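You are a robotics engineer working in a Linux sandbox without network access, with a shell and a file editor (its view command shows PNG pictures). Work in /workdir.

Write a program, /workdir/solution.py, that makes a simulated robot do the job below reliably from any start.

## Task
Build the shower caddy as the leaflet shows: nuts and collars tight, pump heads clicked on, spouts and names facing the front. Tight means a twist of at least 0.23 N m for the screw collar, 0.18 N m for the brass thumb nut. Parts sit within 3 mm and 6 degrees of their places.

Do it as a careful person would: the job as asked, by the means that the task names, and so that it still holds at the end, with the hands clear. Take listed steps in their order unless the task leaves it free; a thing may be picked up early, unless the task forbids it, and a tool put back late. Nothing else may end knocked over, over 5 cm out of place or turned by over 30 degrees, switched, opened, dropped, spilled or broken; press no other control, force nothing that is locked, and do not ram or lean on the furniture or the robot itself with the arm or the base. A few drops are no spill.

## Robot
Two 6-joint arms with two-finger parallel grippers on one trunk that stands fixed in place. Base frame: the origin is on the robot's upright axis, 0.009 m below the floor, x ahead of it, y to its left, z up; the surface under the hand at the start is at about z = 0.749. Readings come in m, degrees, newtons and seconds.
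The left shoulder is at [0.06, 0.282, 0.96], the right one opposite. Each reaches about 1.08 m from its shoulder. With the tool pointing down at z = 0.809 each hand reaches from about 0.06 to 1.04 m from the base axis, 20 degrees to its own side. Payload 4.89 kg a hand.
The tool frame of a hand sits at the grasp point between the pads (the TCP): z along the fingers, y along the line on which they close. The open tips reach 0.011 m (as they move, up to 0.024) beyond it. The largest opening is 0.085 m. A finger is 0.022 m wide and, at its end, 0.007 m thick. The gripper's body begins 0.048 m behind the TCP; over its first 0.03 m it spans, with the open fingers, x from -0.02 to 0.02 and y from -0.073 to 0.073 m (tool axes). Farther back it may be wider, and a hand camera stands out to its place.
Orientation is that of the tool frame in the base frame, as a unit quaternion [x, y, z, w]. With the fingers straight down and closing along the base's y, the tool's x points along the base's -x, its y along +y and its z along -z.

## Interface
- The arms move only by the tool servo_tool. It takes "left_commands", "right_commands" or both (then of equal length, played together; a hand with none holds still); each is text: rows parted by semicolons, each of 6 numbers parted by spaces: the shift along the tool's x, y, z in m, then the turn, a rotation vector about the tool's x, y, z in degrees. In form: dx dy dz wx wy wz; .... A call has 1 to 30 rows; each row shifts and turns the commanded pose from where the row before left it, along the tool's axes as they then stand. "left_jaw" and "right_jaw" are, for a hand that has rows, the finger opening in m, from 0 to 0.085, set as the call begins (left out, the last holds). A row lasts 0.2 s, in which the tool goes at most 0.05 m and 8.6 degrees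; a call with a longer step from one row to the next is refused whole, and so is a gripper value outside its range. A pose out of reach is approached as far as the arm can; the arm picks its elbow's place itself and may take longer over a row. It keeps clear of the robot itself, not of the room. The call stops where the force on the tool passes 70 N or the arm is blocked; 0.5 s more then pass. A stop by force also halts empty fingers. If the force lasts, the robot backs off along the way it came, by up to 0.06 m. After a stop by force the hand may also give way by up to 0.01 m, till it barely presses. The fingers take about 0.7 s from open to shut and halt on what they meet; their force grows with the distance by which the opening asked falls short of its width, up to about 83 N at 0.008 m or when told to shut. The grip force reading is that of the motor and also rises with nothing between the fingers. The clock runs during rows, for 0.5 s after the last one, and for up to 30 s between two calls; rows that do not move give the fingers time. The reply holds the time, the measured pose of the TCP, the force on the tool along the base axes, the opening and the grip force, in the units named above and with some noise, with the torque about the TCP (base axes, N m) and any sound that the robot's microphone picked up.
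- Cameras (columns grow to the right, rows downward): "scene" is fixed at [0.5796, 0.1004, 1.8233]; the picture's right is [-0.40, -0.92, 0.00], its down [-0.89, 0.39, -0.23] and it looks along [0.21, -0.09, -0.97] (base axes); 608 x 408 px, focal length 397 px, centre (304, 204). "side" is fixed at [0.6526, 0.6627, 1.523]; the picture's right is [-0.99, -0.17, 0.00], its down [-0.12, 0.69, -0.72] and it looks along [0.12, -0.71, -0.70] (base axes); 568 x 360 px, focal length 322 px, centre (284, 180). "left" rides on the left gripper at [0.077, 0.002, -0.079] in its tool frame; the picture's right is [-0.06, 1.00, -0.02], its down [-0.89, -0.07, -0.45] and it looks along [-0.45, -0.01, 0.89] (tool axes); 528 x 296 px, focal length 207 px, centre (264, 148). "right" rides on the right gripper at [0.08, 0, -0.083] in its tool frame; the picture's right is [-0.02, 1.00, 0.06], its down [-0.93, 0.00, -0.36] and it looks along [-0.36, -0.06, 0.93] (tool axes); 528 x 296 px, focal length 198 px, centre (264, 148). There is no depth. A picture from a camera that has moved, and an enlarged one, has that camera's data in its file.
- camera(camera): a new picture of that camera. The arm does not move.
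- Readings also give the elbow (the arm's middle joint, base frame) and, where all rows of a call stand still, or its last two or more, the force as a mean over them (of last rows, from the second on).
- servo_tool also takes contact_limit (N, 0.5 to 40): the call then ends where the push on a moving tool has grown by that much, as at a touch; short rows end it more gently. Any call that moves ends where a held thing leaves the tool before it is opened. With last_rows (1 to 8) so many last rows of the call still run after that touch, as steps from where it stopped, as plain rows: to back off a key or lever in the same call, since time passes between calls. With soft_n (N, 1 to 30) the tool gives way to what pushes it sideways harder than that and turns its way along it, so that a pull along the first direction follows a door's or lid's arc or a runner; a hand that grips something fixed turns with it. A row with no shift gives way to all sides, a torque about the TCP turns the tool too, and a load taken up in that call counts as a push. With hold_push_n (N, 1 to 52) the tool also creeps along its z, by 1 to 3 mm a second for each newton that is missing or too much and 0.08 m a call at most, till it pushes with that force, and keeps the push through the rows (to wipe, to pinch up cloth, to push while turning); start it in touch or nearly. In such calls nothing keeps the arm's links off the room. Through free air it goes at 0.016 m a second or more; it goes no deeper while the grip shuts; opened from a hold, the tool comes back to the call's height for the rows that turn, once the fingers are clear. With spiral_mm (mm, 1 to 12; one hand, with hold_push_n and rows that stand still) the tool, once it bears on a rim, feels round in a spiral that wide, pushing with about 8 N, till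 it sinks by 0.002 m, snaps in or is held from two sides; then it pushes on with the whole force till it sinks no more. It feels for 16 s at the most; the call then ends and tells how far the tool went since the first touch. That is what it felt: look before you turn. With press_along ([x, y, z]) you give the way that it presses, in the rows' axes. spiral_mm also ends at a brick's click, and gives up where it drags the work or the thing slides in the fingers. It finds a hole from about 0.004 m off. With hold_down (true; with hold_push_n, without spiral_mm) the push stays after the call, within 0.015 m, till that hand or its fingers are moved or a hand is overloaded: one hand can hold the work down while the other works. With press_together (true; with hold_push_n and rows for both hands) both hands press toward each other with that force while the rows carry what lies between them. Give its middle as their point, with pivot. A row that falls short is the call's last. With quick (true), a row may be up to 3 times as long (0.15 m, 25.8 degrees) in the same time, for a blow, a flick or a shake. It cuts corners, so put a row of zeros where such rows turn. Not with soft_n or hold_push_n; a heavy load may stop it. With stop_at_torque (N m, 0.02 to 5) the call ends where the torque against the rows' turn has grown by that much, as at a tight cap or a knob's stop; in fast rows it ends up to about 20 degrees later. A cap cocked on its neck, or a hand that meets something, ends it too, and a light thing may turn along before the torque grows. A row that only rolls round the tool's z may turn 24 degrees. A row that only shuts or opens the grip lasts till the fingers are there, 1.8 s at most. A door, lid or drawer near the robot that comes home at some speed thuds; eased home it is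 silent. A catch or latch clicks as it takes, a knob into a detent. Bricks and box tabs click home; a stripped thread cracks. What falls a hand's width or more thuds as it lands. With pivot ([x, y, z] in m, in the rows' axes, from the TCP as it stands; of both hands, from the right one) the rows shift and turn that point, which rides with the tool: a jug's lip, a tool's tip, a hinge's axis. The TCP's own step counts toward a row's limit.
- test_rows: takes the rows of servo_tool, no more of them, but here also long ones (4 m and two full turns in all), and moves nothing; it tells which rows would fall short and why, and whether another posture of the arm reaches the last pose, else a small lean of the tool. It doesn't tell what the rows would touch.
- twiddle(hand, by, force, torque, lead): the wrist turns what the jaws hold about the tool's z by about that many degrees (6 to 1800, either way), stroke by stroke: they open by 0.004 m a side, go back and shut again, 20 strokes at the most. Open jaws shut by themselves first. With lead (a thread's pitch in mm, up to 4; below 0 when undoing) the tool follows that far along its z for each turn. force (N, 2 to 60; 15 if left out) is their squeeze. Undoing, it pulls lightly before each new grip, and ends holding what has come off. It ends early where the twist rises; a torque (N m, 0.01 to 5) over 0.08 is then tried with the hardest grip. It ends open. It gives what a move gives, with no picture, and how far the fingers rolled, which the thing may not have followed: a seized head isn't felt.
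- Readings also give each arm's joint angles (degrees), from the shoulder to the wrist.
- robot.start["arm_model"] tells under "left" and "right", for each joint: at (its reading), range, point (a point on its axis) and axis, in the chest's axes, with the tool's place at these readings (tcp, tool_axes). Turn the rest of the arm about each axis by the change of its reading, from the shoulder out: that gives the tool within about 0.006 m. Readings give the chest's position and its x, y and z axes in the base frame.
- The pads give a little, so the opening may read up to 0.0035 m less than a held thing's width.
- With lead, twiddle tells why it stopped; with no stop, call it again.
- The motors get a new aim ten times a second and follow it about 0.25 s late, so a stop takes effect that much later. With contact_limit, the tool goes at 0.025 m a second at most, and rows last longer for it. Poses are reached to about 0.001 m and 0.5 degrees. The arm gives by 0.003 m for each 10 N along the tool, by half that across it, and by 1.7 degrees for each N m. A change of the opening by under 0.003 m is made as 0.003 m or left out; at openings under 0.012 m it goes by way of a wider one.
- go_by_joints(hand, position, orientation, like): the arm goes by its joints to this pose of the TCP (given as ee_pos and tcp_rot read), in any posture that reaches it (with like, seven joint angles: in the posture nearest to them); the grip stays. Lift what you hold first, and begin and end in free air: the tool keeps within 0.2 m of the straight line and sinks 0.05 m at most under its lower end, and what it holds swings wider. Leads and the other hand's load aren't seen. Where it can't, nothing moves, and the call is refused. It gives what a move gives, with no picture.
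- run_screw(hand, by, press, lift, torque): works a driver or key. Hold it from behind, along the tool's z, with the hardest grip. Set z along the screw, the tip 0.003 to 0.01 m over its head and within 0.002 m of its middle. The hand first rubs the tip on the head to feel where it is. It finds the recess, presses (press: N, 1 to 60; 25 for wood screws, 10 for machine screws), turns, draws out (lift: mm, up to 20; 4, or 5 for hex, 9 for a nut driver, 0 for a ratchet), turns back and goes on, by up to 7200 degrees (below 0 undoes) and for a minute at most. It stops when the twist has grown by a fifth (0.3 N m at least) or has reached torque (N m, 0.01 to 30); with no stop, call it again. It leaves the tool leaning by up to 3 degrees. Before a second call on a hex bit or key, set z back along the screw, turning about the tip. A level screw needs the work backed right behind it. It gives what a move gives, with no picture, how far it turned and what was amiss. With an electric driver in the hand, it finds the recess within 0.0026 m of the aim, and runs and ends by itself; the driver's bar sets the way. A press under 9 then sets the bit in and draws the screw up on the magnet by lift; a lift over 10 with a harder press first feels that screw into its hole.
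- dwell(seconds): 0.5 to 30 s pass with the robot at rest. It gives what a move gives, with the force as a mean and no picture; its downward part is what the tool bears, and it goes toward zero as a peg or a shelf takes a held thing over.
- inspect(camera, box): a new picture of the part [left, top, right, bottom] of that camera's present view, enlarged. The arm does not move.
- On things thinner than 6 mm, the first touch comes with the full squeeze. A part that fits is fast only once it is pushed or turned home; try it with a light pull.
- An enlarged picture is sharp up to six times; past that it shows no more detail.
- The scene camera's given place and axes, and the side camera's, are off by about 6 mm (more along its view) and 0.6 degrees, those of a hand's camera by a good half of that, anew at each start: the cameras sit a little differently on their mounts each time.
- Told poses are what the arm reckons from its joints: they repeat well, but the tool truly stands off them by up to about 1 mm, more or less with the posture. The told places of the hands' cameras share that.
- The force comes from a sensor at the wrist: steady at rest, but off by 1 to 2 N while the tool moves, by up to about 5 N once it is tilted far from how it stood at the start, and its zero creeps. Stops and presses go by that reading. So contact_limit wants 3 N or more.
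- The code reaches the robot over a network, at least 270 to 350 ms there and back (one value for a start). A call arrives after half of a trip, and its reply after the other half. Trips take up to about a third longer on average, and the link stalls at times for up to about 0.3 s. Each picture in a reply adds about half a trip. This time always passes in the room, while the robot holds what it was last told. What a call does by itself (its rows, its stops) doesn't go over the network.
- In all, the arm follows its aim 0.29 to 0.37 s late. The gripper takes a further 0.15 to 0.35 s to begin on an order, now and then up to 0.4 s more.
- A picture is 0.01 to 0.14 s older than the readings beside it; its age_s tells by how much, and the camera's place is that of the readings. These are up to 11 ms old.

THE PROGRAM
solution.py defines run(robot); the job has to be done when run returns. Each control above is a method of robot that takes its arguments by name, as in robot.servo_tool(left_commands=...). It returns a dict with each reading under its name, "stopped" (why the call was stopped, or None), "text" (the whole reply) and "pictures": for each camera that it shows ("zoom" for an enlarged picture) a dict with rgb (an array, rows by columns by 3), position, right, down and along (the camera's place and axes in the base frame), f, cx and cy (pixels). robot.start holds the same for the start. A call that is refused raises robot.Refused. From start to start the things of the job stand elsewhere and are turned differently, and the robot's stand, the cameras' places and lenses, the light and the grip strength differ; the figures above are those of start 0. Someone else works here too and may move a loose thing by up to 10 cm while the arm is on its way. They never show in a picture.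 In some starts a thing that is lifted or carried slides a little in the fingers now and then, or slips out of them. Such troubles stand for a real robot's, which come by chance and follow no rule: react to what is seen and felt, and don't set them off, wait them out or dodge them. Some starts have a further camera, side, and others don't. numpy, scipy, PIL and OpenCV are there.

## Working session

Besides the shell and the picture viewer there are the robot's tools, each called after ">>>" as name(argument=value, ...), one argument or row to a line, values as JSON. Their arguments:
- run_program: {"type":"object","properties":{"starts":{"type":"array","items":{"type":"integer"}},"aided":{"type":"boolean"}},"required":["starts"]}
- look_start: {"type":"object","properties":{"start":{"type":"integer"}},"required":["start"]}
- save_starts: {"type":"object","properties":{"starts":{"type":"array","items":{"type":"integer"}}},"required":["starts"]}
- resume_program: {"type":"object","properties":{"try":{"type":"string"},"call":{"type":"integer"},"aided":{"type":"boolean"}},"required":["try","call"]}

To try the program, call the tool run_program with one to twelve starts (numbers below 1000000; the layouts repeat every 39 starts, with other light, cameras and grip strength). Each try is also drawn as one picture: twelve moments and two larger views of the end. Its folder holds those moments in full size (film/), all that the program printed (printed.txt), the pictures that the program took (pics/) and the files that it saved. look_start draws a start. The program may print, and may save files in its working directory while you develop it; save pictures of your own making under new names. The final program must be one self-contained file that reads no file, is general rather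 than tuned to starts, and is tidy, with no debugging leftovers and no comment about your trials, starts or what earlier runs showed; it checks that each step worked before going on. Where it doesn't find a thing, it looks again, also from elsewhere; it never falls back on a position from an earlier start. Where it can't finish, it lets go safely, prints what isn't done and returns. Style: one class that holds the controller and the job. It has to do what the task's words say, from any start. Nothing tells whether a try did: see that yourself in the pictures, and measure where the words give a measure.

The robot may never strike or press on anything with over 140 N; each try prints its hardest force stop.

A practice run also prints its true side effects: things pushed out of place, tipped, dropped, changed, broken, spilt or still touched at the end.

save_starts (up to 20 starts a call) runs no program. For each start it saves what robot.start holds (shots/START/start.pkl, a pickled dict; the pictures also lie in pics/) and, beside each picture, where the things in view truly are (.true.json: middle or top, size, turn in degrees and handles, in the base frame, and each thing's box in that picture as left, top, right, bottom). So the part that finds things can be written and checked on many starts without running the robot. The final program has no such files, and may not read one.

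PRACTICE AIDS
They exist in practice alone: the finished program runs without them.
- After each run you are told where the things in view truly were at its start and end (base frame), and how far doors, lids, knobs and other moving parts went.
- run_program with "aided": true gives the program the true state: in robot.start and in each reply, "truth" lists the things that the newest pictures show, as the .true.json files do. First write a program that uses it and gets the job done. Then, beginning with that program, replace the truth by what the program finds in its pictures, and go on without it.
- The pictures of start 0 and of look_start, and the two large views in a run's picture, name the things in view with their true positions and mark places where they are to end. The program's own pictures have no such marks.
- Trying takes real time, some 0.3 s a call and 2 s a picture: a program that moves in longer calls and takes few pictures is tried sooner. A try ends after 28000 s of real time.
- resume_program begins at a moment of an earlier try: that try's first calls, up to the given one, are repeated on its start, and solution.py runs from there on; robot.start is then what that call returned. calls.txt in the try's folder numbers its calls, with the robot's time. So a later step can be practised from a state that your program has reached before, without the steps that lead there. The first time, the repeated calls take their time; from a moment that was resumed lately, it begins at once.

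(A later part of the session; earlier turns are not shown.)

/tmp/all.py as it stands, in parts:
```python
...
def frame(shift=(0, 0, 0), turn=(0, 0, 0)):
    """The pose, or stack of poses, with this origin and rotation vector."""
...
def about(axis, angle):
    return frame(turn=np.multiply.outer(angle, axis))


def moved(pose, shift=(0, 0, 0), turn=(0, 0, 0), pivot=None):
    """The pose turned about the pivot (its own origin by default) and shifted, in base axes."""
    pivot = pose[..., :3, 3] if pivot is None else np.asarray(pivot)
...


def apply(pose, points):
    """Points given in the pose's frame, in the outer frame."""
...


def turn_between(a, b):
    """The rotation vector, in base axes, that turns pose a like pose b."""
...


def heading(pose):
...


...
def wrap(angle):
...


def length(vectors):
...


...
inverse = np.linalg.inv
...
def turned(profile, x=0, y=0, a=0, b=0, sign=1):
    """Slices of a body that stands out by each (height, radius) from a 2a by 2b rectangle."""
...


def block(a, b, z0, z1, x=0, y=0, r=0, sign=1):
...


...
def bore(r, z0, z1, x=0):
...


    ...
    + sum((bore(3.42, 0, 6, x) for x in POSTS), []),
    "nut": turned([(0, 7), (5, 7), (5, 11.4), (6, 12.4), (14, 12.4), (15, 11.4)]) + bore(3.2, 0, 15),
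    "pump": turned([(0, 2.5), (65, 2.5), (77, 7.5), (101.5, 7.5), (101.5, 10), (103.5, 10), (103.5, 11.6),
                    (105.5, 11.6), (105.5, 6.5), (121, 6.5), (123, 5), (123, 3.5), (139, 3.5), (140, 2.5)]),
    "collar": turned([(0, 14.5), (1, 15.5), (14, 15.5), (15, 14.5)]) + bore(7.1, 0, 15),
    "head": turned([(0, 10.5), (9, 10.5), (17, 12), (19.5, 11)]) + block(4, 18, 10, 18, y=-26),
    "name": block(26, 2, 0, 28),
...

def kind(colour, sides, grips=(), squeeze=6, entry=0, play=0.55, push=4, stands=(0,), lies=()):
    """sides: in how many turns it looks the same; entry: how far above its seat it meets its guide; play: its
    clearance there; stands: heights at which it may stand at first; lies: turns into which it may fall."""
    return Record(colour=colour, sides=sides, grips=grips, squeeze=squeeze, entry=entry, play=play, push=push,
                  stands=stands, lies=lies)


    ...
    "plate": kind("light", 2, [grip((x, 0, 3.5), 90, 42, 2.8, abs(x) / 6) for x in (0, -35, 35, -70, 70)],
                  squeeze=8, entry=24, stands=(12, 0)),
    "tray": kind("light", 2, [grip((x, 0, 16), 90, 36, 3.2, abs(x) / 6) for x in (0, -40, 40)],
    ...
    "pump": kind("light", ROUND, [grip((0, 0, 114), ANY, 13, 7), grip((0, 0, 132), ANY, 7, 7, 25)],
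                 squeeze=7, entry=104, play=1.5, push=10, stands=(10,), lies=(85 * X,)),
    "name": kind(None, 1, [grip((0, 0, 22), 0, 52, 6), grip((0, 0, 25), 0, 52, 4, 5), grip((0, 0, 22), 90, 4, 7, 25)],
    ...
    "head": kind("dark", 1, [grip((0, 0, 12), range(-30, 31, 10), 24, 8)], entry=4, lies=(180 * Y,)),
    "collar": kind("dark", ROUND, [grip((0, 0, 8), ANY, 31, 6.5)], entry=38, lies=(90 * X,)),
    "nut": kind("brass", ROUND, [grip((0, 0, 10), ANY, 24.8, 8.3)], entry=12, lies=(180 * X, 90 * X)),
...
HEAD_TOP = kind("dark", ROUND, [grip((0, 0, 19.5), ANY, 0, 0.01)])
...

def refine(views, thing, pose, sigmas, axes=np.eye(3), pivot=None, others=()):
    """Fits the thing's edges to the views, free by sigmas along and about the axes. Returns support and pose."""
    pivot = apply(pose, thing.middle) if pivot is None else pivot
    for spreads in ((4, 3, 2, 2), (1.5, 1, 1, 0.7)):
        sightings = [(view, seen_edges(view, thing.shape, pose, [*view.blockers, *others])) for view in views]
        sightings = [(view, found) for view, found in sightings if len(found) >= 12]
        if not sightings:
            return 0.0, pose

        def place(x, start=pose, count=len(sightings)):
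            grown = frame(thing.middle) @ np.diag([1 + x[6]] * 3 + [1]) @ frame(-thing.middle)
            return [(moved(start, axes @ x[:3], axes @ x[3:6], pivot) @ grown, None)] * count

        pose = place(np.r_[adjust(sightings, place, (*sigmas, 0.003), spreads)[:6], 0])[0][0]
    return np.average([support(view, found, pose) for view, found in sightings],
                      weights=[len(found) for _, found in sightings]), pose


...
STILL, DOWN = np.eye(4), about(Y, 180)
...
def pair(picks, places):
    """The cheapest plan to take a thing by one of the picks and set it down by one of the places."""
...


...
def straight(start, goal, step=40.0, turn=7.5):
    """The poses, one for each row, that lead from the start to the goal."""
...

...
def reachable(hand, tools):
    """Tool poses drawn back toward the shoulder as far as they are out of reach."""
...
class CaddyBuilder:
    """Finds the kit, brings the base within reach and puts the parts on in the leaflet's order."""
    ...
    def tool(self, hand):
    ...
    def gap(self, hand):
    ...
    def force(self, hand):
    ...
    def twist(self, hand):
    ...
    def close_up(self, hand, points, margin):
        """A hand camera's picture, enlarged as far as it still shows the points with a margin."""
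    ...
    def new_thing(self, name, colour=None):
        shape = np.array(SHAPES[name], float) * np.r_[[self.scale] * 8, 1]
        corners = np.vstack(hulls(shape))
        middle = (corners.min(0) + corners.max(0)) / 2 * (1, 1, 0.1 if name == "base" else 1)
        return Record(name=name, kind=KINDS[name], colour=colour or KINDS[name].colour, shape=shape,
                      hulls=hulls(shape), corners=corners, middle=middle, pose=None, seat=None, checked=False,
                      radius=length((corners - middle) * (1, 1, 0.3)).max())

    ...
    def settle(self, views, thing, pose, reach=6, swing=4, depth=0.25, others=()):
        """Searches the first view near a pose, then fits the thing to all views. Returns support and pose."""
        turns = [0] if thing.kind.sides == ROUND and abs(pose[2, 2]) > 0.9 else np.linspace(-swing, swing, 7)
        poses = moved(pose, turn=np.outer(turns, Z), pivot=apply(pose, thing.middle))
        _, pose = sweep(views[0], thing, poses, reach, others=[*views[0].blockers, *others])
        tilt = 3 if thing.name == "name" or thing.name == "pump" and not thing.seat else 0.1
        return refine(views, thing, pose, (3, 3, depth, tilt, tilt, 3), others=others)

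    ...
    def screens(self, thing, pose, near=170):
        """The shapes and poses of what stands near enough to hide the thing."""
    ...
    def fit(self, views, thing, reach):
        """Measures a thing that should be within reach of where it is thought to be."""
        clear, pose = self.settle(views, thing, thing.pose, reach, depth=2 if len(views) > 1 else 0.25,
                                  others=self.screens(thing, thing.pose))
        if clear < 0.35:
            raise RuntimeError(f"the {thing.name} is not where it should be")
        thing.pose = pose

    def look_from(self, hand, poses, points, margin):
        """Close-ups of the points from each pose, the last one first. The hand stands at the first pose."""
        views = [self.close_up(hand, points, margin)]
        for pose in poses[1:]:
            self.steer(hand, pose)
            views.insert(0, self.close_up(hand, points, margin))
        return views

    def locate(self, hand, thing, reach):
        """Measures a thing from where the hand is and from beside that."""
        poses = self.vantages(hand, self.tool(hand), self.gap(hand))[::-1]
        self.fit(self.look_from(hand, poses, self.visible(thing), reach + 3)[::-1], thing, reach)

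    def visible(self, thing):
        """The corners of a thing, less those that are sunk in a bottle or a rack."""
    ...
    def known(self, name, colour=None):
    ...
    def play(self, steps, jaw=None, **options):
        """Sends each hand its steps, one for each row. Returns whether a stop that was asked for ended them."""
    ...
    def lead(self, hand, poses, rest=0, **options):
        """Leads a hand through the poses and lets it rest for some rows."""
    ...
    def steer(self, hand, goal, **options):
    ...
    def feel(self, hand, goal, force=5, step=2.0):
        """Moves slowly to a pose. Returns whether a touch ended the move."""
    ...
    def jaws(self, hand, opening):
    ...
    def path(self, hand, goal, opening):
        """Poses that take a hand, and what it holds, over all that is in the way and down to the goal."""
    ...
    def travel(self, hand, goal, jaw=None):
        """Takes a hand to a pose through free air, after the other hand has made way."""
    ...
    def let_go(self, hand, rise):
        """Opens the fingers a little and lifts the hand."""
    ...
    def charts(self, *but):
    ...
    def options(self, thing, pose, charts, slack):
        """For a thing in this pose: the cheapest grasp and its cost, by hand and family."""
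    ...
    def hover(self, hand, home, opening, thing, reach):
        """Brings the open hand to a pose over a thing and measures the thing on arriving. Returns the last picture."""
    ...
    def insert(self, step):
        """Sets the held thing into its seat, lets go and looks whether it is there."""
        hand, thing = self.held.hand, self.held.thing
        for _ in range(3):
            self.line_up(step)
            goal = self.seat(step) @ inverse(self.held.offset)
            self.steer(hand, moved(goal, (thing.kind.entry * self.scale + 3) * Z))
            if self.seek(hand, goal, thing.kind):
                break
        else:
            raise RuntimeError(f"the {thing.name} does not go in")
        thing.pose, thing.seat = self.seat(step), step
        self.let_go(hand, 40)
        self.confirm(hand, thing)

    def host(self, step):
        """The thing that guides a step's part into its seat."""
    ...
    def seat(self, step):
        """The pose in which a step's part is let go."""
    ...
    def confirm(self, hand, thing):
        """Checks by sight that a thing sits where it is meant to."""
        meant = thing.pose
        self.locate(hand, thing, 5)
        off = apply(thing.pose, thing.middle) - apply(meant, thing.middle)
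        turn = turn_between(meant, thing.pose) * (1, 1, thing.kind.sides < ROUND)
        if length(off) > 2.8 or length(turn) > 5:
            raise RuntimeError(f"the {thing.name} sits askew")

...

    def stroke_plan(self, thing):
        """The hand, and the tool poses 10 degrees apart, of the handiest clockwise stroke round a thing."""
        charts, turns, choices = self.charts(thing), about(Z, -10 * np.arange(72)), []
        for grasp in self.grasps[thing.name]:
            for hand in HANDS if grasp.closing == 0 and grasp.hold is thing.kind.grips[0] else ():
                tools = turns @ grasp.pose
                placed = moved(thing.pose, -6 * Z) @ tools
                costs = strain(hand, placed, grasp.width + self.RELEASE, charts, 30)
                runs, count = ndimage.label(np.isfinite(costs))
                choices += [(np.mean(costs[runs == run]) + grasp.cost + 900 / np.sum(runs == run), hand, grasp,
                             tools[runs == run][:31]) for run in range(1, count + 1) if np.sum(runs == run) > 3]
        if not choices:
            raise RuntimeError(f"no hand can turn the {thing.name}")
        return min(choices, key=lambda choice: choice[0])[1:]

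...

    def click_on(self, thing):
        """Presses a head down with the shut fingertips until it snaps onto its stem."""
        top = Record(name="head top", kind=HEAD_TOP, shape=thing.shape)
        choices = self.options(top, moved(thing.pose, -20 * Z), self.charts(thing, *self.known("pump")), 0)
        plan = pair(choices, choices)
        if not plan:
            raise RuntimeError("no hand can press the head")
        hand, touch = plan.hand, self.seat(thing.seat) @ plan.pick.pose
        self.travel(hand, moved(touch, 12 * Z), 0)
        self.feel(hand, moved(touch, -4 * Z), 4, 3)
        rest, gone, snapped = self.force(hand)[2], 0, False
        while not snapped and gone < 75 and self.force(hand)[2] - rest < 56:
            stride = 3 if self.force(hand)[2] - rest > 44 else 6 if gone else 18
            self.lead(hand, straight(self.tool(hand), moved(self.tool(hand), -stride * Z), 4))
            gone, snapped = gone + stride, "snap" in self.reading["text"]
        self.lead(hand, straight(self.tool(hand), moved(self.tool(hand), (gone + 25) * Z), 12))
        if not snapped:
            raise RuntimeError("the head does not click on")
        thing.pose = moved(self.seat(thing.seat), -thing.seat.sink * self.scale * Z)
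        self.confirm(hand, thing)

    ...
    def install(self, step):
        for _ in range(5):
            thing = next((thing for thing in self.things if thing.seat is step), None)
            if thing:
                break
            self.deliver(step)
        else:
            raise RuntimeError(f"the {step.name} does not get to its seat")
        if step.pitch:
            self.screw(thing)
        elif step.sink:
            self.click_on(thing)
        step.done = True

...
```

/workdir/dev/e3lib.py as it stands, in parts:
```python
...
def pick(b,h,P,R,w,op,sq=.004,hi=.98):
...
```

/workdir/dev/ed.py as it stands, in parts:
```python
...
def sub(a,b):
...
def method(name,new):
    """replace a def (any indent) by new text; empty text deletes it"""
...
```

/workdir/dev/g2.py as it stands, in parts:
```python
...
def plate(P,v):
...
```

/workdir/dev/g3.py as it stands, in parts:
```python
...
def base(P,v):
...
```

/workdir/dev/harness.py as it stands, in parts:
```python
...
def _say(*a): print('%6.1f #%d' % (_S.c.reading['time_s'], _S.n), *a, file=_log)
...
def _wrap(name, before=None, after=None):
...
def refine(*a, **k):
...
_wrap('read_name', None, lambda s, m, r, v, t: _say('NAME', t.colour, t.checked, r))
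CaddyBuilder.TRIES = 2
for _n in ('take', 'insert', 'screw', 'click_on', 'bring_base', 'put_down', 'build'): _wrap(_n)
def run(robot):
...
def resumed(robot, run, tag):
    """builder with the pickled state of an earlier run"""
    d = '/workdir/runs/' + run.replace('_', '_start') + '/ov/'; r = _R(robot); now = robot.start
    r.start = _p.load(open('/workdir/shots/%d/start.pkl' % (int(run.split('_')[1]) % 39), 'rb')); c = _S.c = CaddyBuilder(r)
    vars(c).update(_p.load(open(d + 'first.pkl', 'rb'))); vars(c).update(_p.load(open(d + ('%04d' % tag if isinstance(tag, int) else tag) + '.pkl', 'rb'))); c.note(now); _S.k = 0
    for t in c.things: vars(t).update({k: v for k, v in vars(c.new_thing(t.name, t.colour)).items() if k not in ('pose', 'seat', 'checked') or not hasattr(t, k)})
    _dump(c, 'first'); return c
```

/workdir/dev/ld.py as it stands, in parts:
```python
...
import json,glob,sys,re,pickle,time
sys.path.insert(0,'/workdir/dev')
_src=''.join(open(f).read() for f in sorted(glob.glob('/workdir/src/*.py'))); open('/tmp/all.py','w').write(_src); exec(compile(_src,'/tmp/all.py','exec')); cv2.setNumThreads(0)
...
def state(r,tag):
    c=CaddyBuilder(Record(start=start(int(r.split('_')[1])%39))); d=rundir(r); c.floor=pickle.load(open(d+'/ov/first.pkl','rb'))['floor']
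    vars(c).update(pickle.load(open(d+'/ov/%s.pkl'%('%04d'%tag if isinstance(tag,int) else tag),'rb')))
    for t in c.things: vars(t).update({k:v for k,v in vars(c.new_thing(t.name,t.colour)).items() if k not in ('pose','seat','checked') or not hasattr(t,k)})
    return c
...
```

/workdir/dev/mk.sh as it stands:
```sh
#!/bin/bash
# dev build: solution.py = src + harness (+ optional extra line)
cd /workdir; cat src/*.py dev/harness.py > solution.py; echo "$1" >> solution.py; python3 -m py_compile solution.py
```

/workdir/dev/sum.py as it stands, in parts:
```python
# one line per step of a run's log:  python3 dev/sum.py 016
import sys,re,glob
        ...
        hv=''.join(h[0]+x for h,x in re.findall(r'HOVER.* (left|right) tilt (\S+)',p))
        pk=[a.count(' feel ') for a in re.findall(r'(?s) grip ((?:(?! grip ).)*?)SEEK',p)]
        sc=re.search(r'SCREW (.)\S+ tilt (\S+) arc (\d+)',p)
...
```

View /workdir/view/a.png

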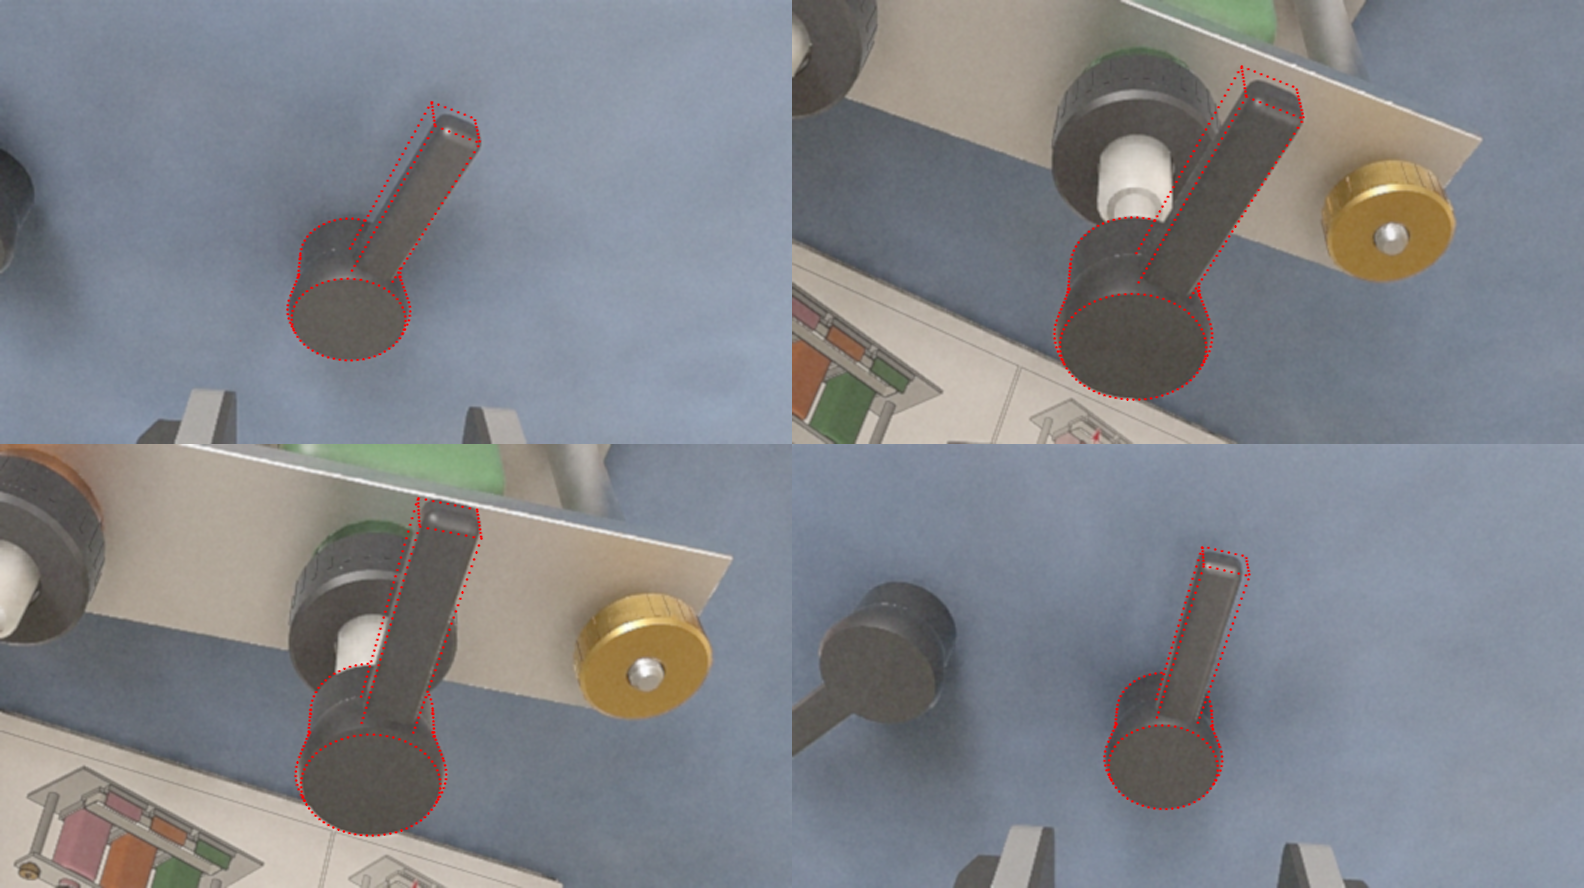

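```bash
cd /workdir && cat > /tmp/e.py <<'EOF'
import sys; sys.path.insert(0,'/workdir/dev')
from ed import *
sub("(5, 11.4), (6, 12.4), (14, 12.4), (15, 11.4)]) + bore(3.2, 0, 15)","(5, 11.7), (6, 12.7), (14, 12.7), (15, 11.7)]) + bore(3.2, 0, 15)")
sub("turned([(0, 14.5), (1, 15.5), (14, 15.5), (15, 14.5)]) + bore(7.1, 0, 15)","turned([(0, 15), (1, 16), (14.6, 16), (15.6, 15)]) + bore(7.2, 0, 15.6)")
sub("turned([(0, 10.5), (9, 10.5), (17, 12), (19.5, 11)]) + block(4, 18, 10, 18, y=-26)","turned([(0, 10.5), (9, 10.5), (17, 11.6), (19.5, 10.9)]) + block(3.7, 17.5, 13, 17.6, y=-25.7)")
sub("ANY, 31, 6.5)], entry=38,","ANY, 31.6, 6.5)], entry=38,")
sub("def kind(colour, sides, grips=(), squeeze=6,","def kind(colour, sides, grips=(), squeeze=9,")
sub("                  squeeze=8, entry=24,","                  entry=24,")
sub("squeeze=7, entry=104,","entry=104,")
sub("def refine(views, thing, pose, sigmas, axes=np.eye(3), pivot=None, others=()):","def refine(views, thing, pose, sigmas, axes=np.eye(3), pivot=None, others=()):")
sub("(*sigmas, 0.003), spreads)","(*sigmas, 0.01 if len(views) > 1 else 0.003), spreads)")
sub('''            raise RuntimeError(f"the {thing.name} is not where it should be")
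        thing.pose = pose
''','''            raise RuntimeError(f"the {thing.name} is not where it should be")
        self.correct(thing, pose)

    def correct(self, thing, pose):
        """Notes a thing's pose. With the base or the lock plate on it, the whole caddy shifts and turns."""
        if thing is self.base or thing is self.landmark():
            was = thing.pose
            shift, turn = (pose - was)[:3, 3] * (1, 1, 0), wrap(heading(pose) - heading(was)) * Z
            for other in self.things:
                if other.seat or other is self.base:
                    other.pose = moved(other.pose, shift, turn, was[:3, 3])
        thing.pose = pose

    def landmark(self):
        """The part by which the caddy is best seen from above."""
        return next((plate for plate in self.known("plate") if plate.seat), self.base)
''')
sub("np.linspace(-swing, swing, 7)","np.linspace(-swing, swing, 3 + swing)")
method('seek','''
    def lower(self, hand, goal, kind):
        """Lowers the held thing until it is borne, not just rubbed. Returns whether it is in its seat then."""
        target, push = moved(goal, -Z), kind.push
        for _ in range(5):
            before = self.tool(hand)[2, 3]
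            self.feel(hand, target, push, 2 if kind.entry < 50 else 4)
            above = self.tool(hand)[2, 3] - goal[2, 3]
            if above < min(1.3 + kind.entry / 2, 5):
                return True
            if push > kind.push and before - self.tool(hand)[2, 3] < 1.5:
                break
            target, push = moved(self.tool(hand), -(above + 1) * Z), kind.push + 4
        return False

    def seek(self, hand, goal, kind):
        """Lowers the held thing into its seat. Where it catches, it is lifted and tried at the likeliest spot left."""
        spots = np.mgrid[-4:4.1:0.4, -4:4.1:0.4, :1].reshape(3, -1).T * kind.play
        chance = np.exp(-0.5 * (length(spots) / kind.play / 1.5) ** 2)
        covers = np.exp(-(length(spots[:, None] - spots) / kind.play) ** 4)
        aim = np.zeros(3)
        for _ in range(8):
            if self.lower(hand, moved(goal, aim), kind):
                return True
            off = (self.tool(hand) - goal)[:3, 3]
            chance *= 1 - 0.9 * np.exp(-(length(spots[:, :2] - off[:2]) / kind.play) ** 4)
            aim = spots[np.argmax(covers @ chance)]
            self.lead(hand, [moved(self.tool(hand), 2 * Z), moved(goal, aim + (off[2] + 2) * Z)])
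        return False
''')
sub('''        thing.pose, thing.seat = self.seat(step), step
        self.let_go(hand, 40)
''','''        thing.pose, thing.seat = self.seat(step), step
        if thing.name == "head" and self.press(hand):
            self.fasten(thing)
        self.let_go(hand, 40)
''')
sub("pose=None, seat=None, checked=False,\n                      radius","pose=None, seat=None, fast=False,\n                      checked=False, radius")
sub('''        if step.pitch:
            self.screw(thing)
        elif step.sink:
            self.click_on(thing)
''','''        if step.pitch and not thing.fast:
            self.screw(thing)
        elif step.sink and not thing.fast:
            self.click_on(thing)
''')
sub("placed = moved(thing.pose, -6 * Z) @ tools","placed = self.fast_pose(thing) @ tools")
sub('''    def stroke_plan(self, thing):''','''    def fast_pose(self, thing):
        """Where a seated thing is once it is screwed or pressed home."""
        return moved(self.seat(thing.seat), -thing.seat.sink * self.scale * Z)

    def fasten(self, thing):
        thing.pose, thing.fast = self.fast_pose(thing), True

    def stroke_plan(self, thing):''')
method('screw','''
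    def swing(self, hand, axis, angle, pace, sink=0.0):
        """Poses that take a hand clockwise round an upright axis."""
        shares = np.linspace(0, 1, int(abs(angle) / pace) + 2)[:, None]
        return list(moved(self.tool(hand), -sink * shares * Z, -angle * shares * Z, axis)[1:])

    def tighten(self, hand, axis, jaw, torque, angle):
        """Grips anew and turns bit by bit, by the angle at most. Returns whether the twist has passed the torque."""
        self.play({hand: [STILL] * 3}, self.gap(hand) + self.RELEASE)
        slack, twists = self.twist(hand), [0.0]
        self.jaws(hand, jaw)
        for count in range(int(angle / 3)):
            self.lead(hand, self.swing(hand, axis, 3, 2))
            twists.append(self.twist(hand) - slack)
            if min(twists[-2:]) > torque + 0.09 or (twists[-1] > torque + 0.22 and twists[-2] > 0.1):
                return True
            if count > 3 and max(twists) < 0.05:
                break
        return False

    def screw(self, thing):
        """Runs a nut or collar down its thread stroke by stroke and tightens it."""
        step = thing.seat
        hand, grasp, arc = self.stroke_plan(thing)
        opening, span, pitch = grasp.width + self.RELEASE, 10 * (len(arc) - 1), step.pitch / 360
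        facing = heading(self.base.pose) * Z
        self.hover(hand, frame(thing.pose[:3, 3] + 30 * Z, facing) @ arc[0], opening, thing, 5)
        axis = thing.pose[:3, 3]
        first, depth = frame(axis, facing) @ arc[0], axis[2] - self.fast_pose(thing)[2, 3]

        def swung():
            return (heading(first @ inverse(self.tool(hand))) + 20) % 360 - 20

        sunk, squeeze, firmness, tight = 0.0, 4.0, 28, False
        self.steer(hand, moved(first, 12 * Z))
        self.feel(hand, first, 8, 4)
        for _ in range(int(1.7 * step.sink / pitch / span) + 3):
            stroke = moved(np.array(self.swing(hand, axis, span, 8.4 if grasp.tilt else 23, pitch * span)), -Z)
            snug = self.lead(hand, [self.tool(hand)] * 2 + list(stroke), jaw=grasp.width - squeeze,
                             stop_at_torque=0.12 + 0.006 * abs(grasp.tilt))
            squeeze = np.clip(squeeze * firmness / max(self.reading[f"{hand}_gripper_force"], 10), 3, 9)
            if snug and span - swung() > 30:
                before = swung()
                tight = self.tighten(hand, axis, grasp.width - squeeze, step.torque, min(span - before, 45))
                firmness *= 1.3 if swung() - before > 25 else 1
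            if tight or firmness > 60:
                break
            sunk = min(sunk + pitch * swung(), depth)
            back = [self.tool(hand)] * 2 + self.swing(hand, axis, -swung(), 14 if grasp.tilt else 25)
            self.lead(hand, back + [moved(first, -sunk * Z)], jaw=opening, quick=True)
        self.let_go(hand, 30)
        thing.pose = moved(thing.pose, -(depth if tight else sunk) * Z)
        self.locate(hand, thing, 5)
        if not tight or thing.pose[2, 3] > self.fast_pose(thing)[2, 3] + 2.8:
            raise RuntimeError(f"the {thing.name} does not get tight")
        self.follow_caddy(hand)
        self.fasten(thing)

    def follow_caddy(self, hand):
        """Looks from higher up whether the caddy has shifted or turned."""
        landmark = self.landmark()
        above = frame(apply(landmark.pose, landmark.middle) * (1, 1, 0) + (0, 0, self.table + 260))
        self.travel(hand, reachable(hand, above @ about(Y, -10) @ DOWN))
        view = self.close_up(hand, self.visible(landmark), 40)
        clear, pose = self.settle([view], landmark, landmark.pose, 50, 20, others=self.screens(landmark, landmark.pose))
        if clear < 0.35:
            raise RuntimeError("the caddy has moved")
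        self.correct(landmark, pose)

    def press(self, hand):
        """Presses straight down until something snaps, then eases off. Returns whether it snapped."""
        start, rest, snapped = self.tool(hand), self.force(hand)[2], False
        for _ in range(14):
            load, drift = self.force(hand)[2] - rest, (self.tool(hand) - start)[:3, 3]
            if snapped or load > 57 or drift[2] < -20:
                break
            shift = -drift * (1, 1, 0) - np.clip(0.3 * (60 - load), 3.5, 9) * Z
            self.lead(hand, straight(self.tool(hand), moved(self.tool(hand), shift), 4))
            snapped = "snap" in self.reading["text"]
        for _ in range(6):
            load = self.force(hand)[2] - rest
            if load > 4:
                self.lead(hand, straight(self.tool(hand), moved(self.tool(hand), 0.42 * load * Z), 8))
        return snapped
''')
method('click_on','''
    def click_on(self, thing):
        """Presses a head that stands on its stem down with the shut fingertips."""
        top = Record(name="head top", kind=HEAD_TOP, shape=thing.shape)
        choices = self.options(top, moved(thing.pose, -20 * Z), self.charts(thing, *self.known("pump")), 0)
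        plan = pair(choices, choices)
        if not plan:
            raise RuntimeError("no hand can press the head")
        self.hover(plan.hand, moved(thing.pose @ plan.pick.pose, 25 * Z), 0, thing, 5)
        self.steer(plan.hand, moved(thing.pose @ plan.pick.pose, 6 * Z))
        self.feel(plan.hand, moved(thing.pose @ plan.pick.pose, -6 * Z), 4)
        snapped = self.press(plan.hand)
        self.steer(plan.hand, moved(self.tool(plan.hand), 30 * Z))
        if not snapped:
            raise RuntimeError("the head does not click on")
        self.fasten(thing)
        self.confirm(plan.hand, thing)
''')
sub("        if length(off) > 2.8 or length(turn) > 5:","        if length(off * (1, 1, 0.6)) > 3 or length(turn) > 5:")
s=open('dev/sum.py').read().replace("a.count(' feel ')","len(re.findall(r'   \\. . 2 \\[',a))+1"); open('dev/sum.py','w').write(s)
for f in ('dev/ld.py','dev/harness.py'):
    s=open(f).read().replace("('pose','seat','checked')","('pose','seat','checked','fast')").replace("('pose', 'seat', 'checked')","('pose', 'seat', 'checked', 'fast')"); open(f,'w').write(s)
s=open('dev/harness.py').read().replace("CaddyBuilder.TRIES = 2","""_wrap('twist', None, lambda s, m, r, h: _S.tw.append(r)); _S.tw = []
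_wrap('tighten', lambda s, *a: _S.tw.clear(), lambda s, m, r, h, *a: _say('TIGHT', r, 'grip %.0f' % s.reading[h + '_gripper_force'], *_S.tw))
_wrap('follow_caddy', lambda s, h: s.base.pose, lambda s, m, r, h: _say('FOLLOW %.2f' % _S.clear, (s.base.pose - m)[:3, 3], turn_between(m, s.base.pose)))
CaddyBuilder.TRIES = 2"""); open('dev/harness.py','w').write(s)
EOF
python3 /tmp/e.py; dev/mk.sh "STEPS=[0,2,4,6,8,11,14,16,17,18]"
```

```text
(no output)
```

>>> run_program(
  starts=[1,4,5,7],
)

```text
start 1: the program ran to its end; ended at 901 s after 476 calls; force stops 0; side effects: none; picture: runs/018_start1/film.png
truly, at the start (base frame, m): caddy base middle [0.853, -0.026, 0.796], turned -79.0 degrees; green caddy bottle middle [0.888, 0.196, 0.793], turned -168.0 degrees; dip tube pump middle [0.841, -0.292, 0.811], turned 19.0 degrees; green name plate middle [0.699, -0.241, 0.751], turned -109.0 degrees; orange caddy bottle middle [0.973, 0.316, 0.793], turned 60.0 degrees; dip tube pump middle [0.801, -0.329, 0.811], turned 1.0 degrees; orange name plate middle [0.644, -0.397, 0.751], turned -109.0 degrees; pink caddy bottle middle [0.845, 0.292, 0.793], turned -79.0 degrees; dip tube pump middle [0.76, -0.367, 0.811], turned 175.0 degrees; pink name plate middle [0.667, -0.331, 0.751], turned 72.0 degrees; lock plate middle [0.723, 0.028, 0.746], turned -86.0 degrees; white drip tray middle [0.635, 0.064, 0.741], turned -89.0 degrees; screw collar middle [0.781, 0.249, 0.739], turned -102.0 degrees; pump head middle [0.651, 0.234, 0.741], turned -82.0 degrees; screw collar middle [0.752, 0.318, 0.739], turned -107.0 degrees; pump head middle [0.686, 0.343, 0.741], turned -140.0 degrees
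truly, at the end (base frame, m): caddy base middle [0.852, -0.026, 0.796], turned -83.0 degrees; green caddy bottle middle [0.888, 0.196, 0.793], turned -168.0 degrees; dip tube pump middle [0.879, -0.022, 0.827], turned 39.0 degrees; green name plate middle [0.699, -0.242, 0.751], turned -109.0 degrees; orange caddy bottle middle [0.879, -0.023, 0.8], turned 6.0 degrees; dip tube pump middle [0.801, -0.329, 0.811], turned 1.0 degrees; orange name plate middle [0.644, -0.397, 0.751], turned -109.0 degrees; pink caddy bottle middle [0.845, 0.292, 0.793], turned -79.0 degrees; dip tube pump middle [0.761, -0.367, 0.811], turned 175.0 degrees; pink name plate middle [0.668, -0.331, 0.751], turned 72.0 degrees; lock plate middle [0.879, -0.022, 0.84], turned -83.0 degrees; white drip tray middle [0.827, -0.029, 0.747], turned -83.0 degrees; screw collar middle [0.781, 0.249, 0.739], turned -102.0 degrees; pump head middle [0.651, 0.234, 0.741], turned -82.0 degrees; screw collar middle [0.752, 0.318, 0.739], turned -107.0 degrees; pump head middle [0.686, 0.343, 0.741], turned -140.0 degrees
the nut is not where it should be
the name does not go in
the name does not go in
Stopped: the name does not go in. Not done: name, name, name

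start 4: the program ran to its end; ended at 690 s after 355 calls; force stops 0; side effects: none; picture: runs/018_start4/film.png
truly, at the start (base frame, m): caddy base middle [0.884, -0.085, 0.801], turned -91.0 degrees; green caddy bottle middle [0.817, 0.265, 0.797], turned -89.0 degrees; dip tube pump middle [0.896, -0.313, 0.816], turned -27.0 degrees; green name plate middle [0.75, -0.43, 0.755], turned 107.0 degrees; orange caddy bottle middle [0.844, 0.151, 0.797], turned -13.0 degrees; dip tube pump middle [0.916, -0.364, 0.816], turned -4.0 degrees; orange name plate middle [0.775, -0.51, 0.755], turned 107.0 degrees; pink caddy bottle middle [0.96, 0.194, 0.797], turned -159.0 degrees; dip tube pump middle [0.936, -0.416, 0.816], turned 136.0 degrees; pink name plate middle [0.726, -0.351, 0.755], turned 107.0 degrees; lock plate middle [0.725, -0.108, 0.751], turned -81.0 degrees; white drip tray middle [0.622, -0.078, 0.744], turned -87.0 degrees; screw collar middle [0.636, 0.196, 0.743], turned 37.0 degrees; pump head middle [0.701, 0.192, 0.745], turned -52.0 degrees; screw collar middle [0.63, 0.121, 0.743], turned -109.0 degrees; pump head middle [0.759, 0.151, 0.745], turned 87.0 degrees
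truly, at the end (base frame, m): caddy base middle [0.855, -0.081, 0.801], turned -84.0 degrees; green caddy bottle middle [0.817, 0.265, 0.797], turned -89.0 degrees; dip tube pump middle [0.883, -0.078, 0.832], turned -12.0 degrees; green name plate middle [0.79, -0.016, 0.756], turned -84.0 degrees; orange caddy bottle middle [0.883, -0.078, 0.804], turned 6.0 degrees; dip tube pump middle [0.916, -0.364, 0.816], turned -4.0 degrees; orange name plate middle [0.797, -0.088, 0.756], turned -84.0 degrees; pink caddy bottle middle [0.96, 0.194, 0.797], turned -159.0 degrees; dip tube pump middle [0.936, -0.416, 0.816], turned 136.0 degrees; pink name plate middle [0.804, -0.157, 0.756], turned -84.0 degrees; lock plate middle [0.883, -0.078, 0.845], turned -84.0 degrees; white drip tray middle [0.829, -0.083, 0.751], turned -84.0 degrees; screw collar middle [0.883, -0.078, 0.864], turned -150.0 degrees; pump head middle [0.701, 0.192, 0.745], turned -52.0 degrees; screw collar middle [0.63, 0.121, 0.743], turned -109.0 degrees; pump head middle [0.759, 0.151, 0.745], turned 87.0 degrees

start 5: the program ran to its end; ended at 726 s after 323 calls; force stops 0; side effects: none; picture: runs/018_start5/film.png
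truly, at the start (base frame, m): caddy base middle [0.887, 0.151, 0.803], turned -93.0 degrees; green caddy bottle middle [0.62, 0.556, 0.799], turned -177.0 degrees; dip tube pump middle [0.954, -0.081, 0.819], turned 144.0 degrees; green name plate middle [0.837, -0.224, 0.754], turned -65.0 degrees; orange caddy bottle middle [0.844, 0.51, 0.799], turned 53.0 degrees; dip tube pump middle [0.966, -0.138, 0.819], turned -101.0 degrees; orange name plate middle [0.875, -0.305, 0.754], turned -65.0 degrees; pink caddy bottle middle [0.859, 0.429, 0.799], turned 22.0 degrees; dip tube pump middle [0.954, -0.211, 0.819], turned 170.0 degrees; pink name plate middle [0.798, -0.143, 0.754], turned 115.0 degrees; lock plate middle [0.728, 0.146, 0.747], turned 100.0 degrees; white drip tray middle [0.654, 0.125, 0.742], turned -76.0 degrees; screw collar middle [0.785, 0.37, 0.741], turned -69.0 degrees; pump head middle [0.622, 0.379, 0.743], turned 79.0 degrees; screw collar middle [0.622, 0.321, 0.741], turned 86.0 degrees; pump head middle [0.782, 0.424, 0.743], turned 84.0 degrees
truly, at the end (base frame, m): caddy base middle [0.865, 0.131, 0.803], turned -87.0 degrees; green caddy bottle middle [0.62, 0.556, 0.799], turned -177.0 degrees; dip tube pump middle [0.895, 0.133, 0.836], turned 167.0 degrees; green name plate middle [0.799, 0.204, 0.755], turned -86.0 degrees; orange caddy bottle middle [0.895, 0.133, 0.807], turned 2.0 degrees; dip tube pump middle [0.966, -0.139, 0.819], turned -101.0 degrees; orange name plate middle [0.802, 0.128, 0.755], turned -87.0 degrees; pink caddy bottle middle [0.859, 0.429, 0.799], turned 22.0 degrees; dip tube pump middle [0.954, -0.211, 0.819], turned 170.0 degrees; pink name plate middle [0.807, 0.052, 0.755], turned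 -87.0 degrees; lock plate middle [0.896, 0.133, 0.85], turned 93.0 degrees; white drip tray middle [0.838, 0.13, 0.75], turned -87.0 degrees; screw collar middle [0.785, 0.37, 0.741], turned -69.0 degrees; pump head middle [0.877, 0.132, 0.912], turned -86.0 degrees; screw collar middle [0.622, 0.321, 0.741], turned 86.0 degrees; pump head middle [0.782, 0.424, 0.743], turned 84.0 degrees

start 7: the program ran to its end; ended at 396 s after 201 calls; force stops 0; side effects: none; picture: runs/018_start7/film.png
truly, at the start (base frame, m): caddy base middle [0.902, 0.039, 0.802], turned -109.0 degrees; green caddy bottle middle [0.889, 0.33, 0.798], turned -98.0 degrees; dip tube pump middle [0.933, -0.211, 0.816], turned -130.0 degrees; green name plate middle [0.758, -0.369, 0.759], turned 87.0 degrees; orange caddy bottle middle [0.939, 0.421, 0.798], turned -24.0 degrees; dip tube pump middle [0.896, -0.248, 0.816], turned -91.0 degrees; orange name plate middle [0.761, -0.29, 0.759], turned 87.0 degrees; pink caddy bottle middle [0.755, 0.548, 0.798], turned 84.0 degrees; dip tube pump middle [0.858, -0.284, 0.816], turned -127.0 degrees; pink name plate middle [0.765, -0.211, 0.759], turned 87.0 degrees; lock plate middle [0.737, 0.033, 0.755], turned 77.0 degrees; white drip tray middle [0.659, 0.022, 0.748], turned -86.0 degrees; screw collar middle [0.813, 0.289, 0.747], turned -63.0 degrees; pump head middle [0.78, 0.21, 0.749], turned -88.0 degrees; screw collar middle [0.88, 0.386, 0.747], turned -119.0 degrees; pump head middle [0.628, 0.346, 0.749], turned -104.0 degrees
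truly, at the end (base frame, m): caddy base middle [0.928, -0.009, 0.802], turned -125.0 degrees; green caddy bottle middle [0.889, 0.33, 0.798], turned -98.0 degrees; dip tube pump middle [0.933, -0.211, 0.816], turned -130.0 degrees; green name plate middle [0.758, -0.369, 0.759], turned 87.0 degrees; orange caddy bottle middle [0.95, -0.025, 0.805], turned -125.0 degrees; dip tube pump middle [0.896, -0.248, 0.816], turned -91.0 degrees; orange name plate middle [0.761, -0.29, 0.759], turned 87.0 degrees; pink caddy bottle middle [0.755, 0.548, 0.798], turned 84.0 degrees; dip tube pump middle [0.858, -0.284, 0.816], turned -127.0 degrees; pink name plate middle [0.765, -0.211, 0.759], turned 87.0 degrees; lock plate middle [0.95, -0.023, 0.844], turned 55.0 degrees; white drip tray middle [0.909, 0.004, 0.755], turned -124.0 degrees; screw collar middle [0.813, 0.289, 0.747], turned -63.0 degrees; pump head middle [0.78, 0.21, 0.749], turned -88.0 degrees; screw collar middle [0.88, 0.386, 0.747], turned -119.0 degrees; pump head middle [0.628, 0.346, 0.749], turned -104.0 degrees
the caddy has moved
the caddy has moved
Stopped: the caddy has moved. Not done: nut, pump, collar, head, name, name, name
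```

```bash
cd /workdir && python3 dev/sum.py 018; grep -h "TIGHT\|FOLLOW\|NAME\|snap" runs/018*/log.txt | cut -c8-140
```

```text
1 | pre:, tra:r0, bot:l-15, pla:l-25, nut:r-10 [#92 the nut is not where it should be], nut:r-10 ~r0/300x7, pum:r-20, col:l-20 ~r-20/150x7, hea:l-20, nam:r5r-5 p9+9+9 [#351 the name does not go in], nam:r0 p9+9+9 [#467 the name does not go in] | 900.5 #476 END real 1194 cpu 40
4 | pre:r-5, tra:r0, bot:l-25, pla:r0, nut:r-5 ~r0/300x8, pum:r-15, col:r-10 ~r0/300x4, hea:r-10, nam:r0 p8, nam:r-20 p9+1, nam:r0 | 690.0 #355 END real 821 cpu 39
5 | pre:l-5, tra:l0, bot:l-5, pla:l-5, nut:l-20 ~r-30/130x20, pum:r-40, col:l-10 ~l0/300x3, hea:l-10, nam:r20r-30, nam:r0r-20, nam:r5 | 726.0 #323 END real 825 cpu 35
7 | pre:l-20, tra:r-5, bot:l-20, pla:r-30, nut:r-5 ~r0/300x9 [#157 the caddy has moved], nut: ~r0/300x1 [#200 the caddy has moved] | 396.3 #201 END real 456 cpu 33
#151 TIGHT True grip 22 0.0 0.17 0.22 0.32 0.36
#158 FOLLOW 0.87 [-0.7  1.4  0. ] [-0.   0.  -0.1]
#220 TIGHT True grip 34 0.03 0.0 0.87 0.78
#227 FOLLOW 0.83 [-0.7  0.3  0. ] [ 0. -0. -4.]
#244   . l 3 [873.4 -20.8 914. ] F [ 0.5  1.1 27.3] T -0.19 0.04 -0.02 gap 23.5 82 e46 s7 heard: snap
#257 NAME green 5.6679677302831 True
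#152 TIGHT True grip 27 -0.03 -0.02 0.04 0.06 0.14 0.2 0.19 0.26 0.26
#159 FOLLOW 0.86 [-0.1  1.2  0. ] [ 0.  -0.  -0.1]
#217 TIGHT True grip 27 -0.03 0.0 0.04 0.09 0.18 0.26 0.33 0.41
#222 FOLLOW 0.86 [-0.1 -0.2  0. ] [-0. -0.  0.]
#239   . r 3 [880.9 -78.7 921. ] F [-2.9  0.5 39.6] T 0.02 -0.14 -0.06 gap 24.1 34 e46 s-13 heard: snap
#252 NAME green 7.5599202743862675 False
#292 NAME orange 72.64359060476433 False
#340 NAME pink 1.4455236508987543 False
#169 TIGHT True grip 34 0.03 0.46 0.42
#176 FOLLOW 0.88 [-0.7  0.1  0. ] [0.  0.  0.1]
#231 TIGHT True grip 30 -0.01 0.01 0.08 0.19 0.36 0.42
#236 FOLLOW 0.87 [0.3 0.2 0. ] [-0. -0. -0.]
#251   . l 3 [892.7 134.1 931.2] F [-0.4  1.5 18.5] T -0.11 -0.08 0.01 gap 25.2 34 e46 s-17 heard: snap
#262 NAME green 4.006238452498739 True
#284 NAME orange 13.547008907105127 True
#307 NAME pink 1.1535437338071393 False
#150 TIGHT True grip 29 -0.01 0.23 0.26 0.29 0.32
#157 FOLLOW 0.33 [0. 0. 0.] [0. 0. 0.]
#193 TIGHT True grip 31 -0.01 0.05 0.15 0.2 0.23 0.14 0.14 0.14 0.08 0.21 0.16 0.16 0.28 0.27
#200 FOLLOW 0.18 [0. 0. 0.] [0. 0. 0.]
```

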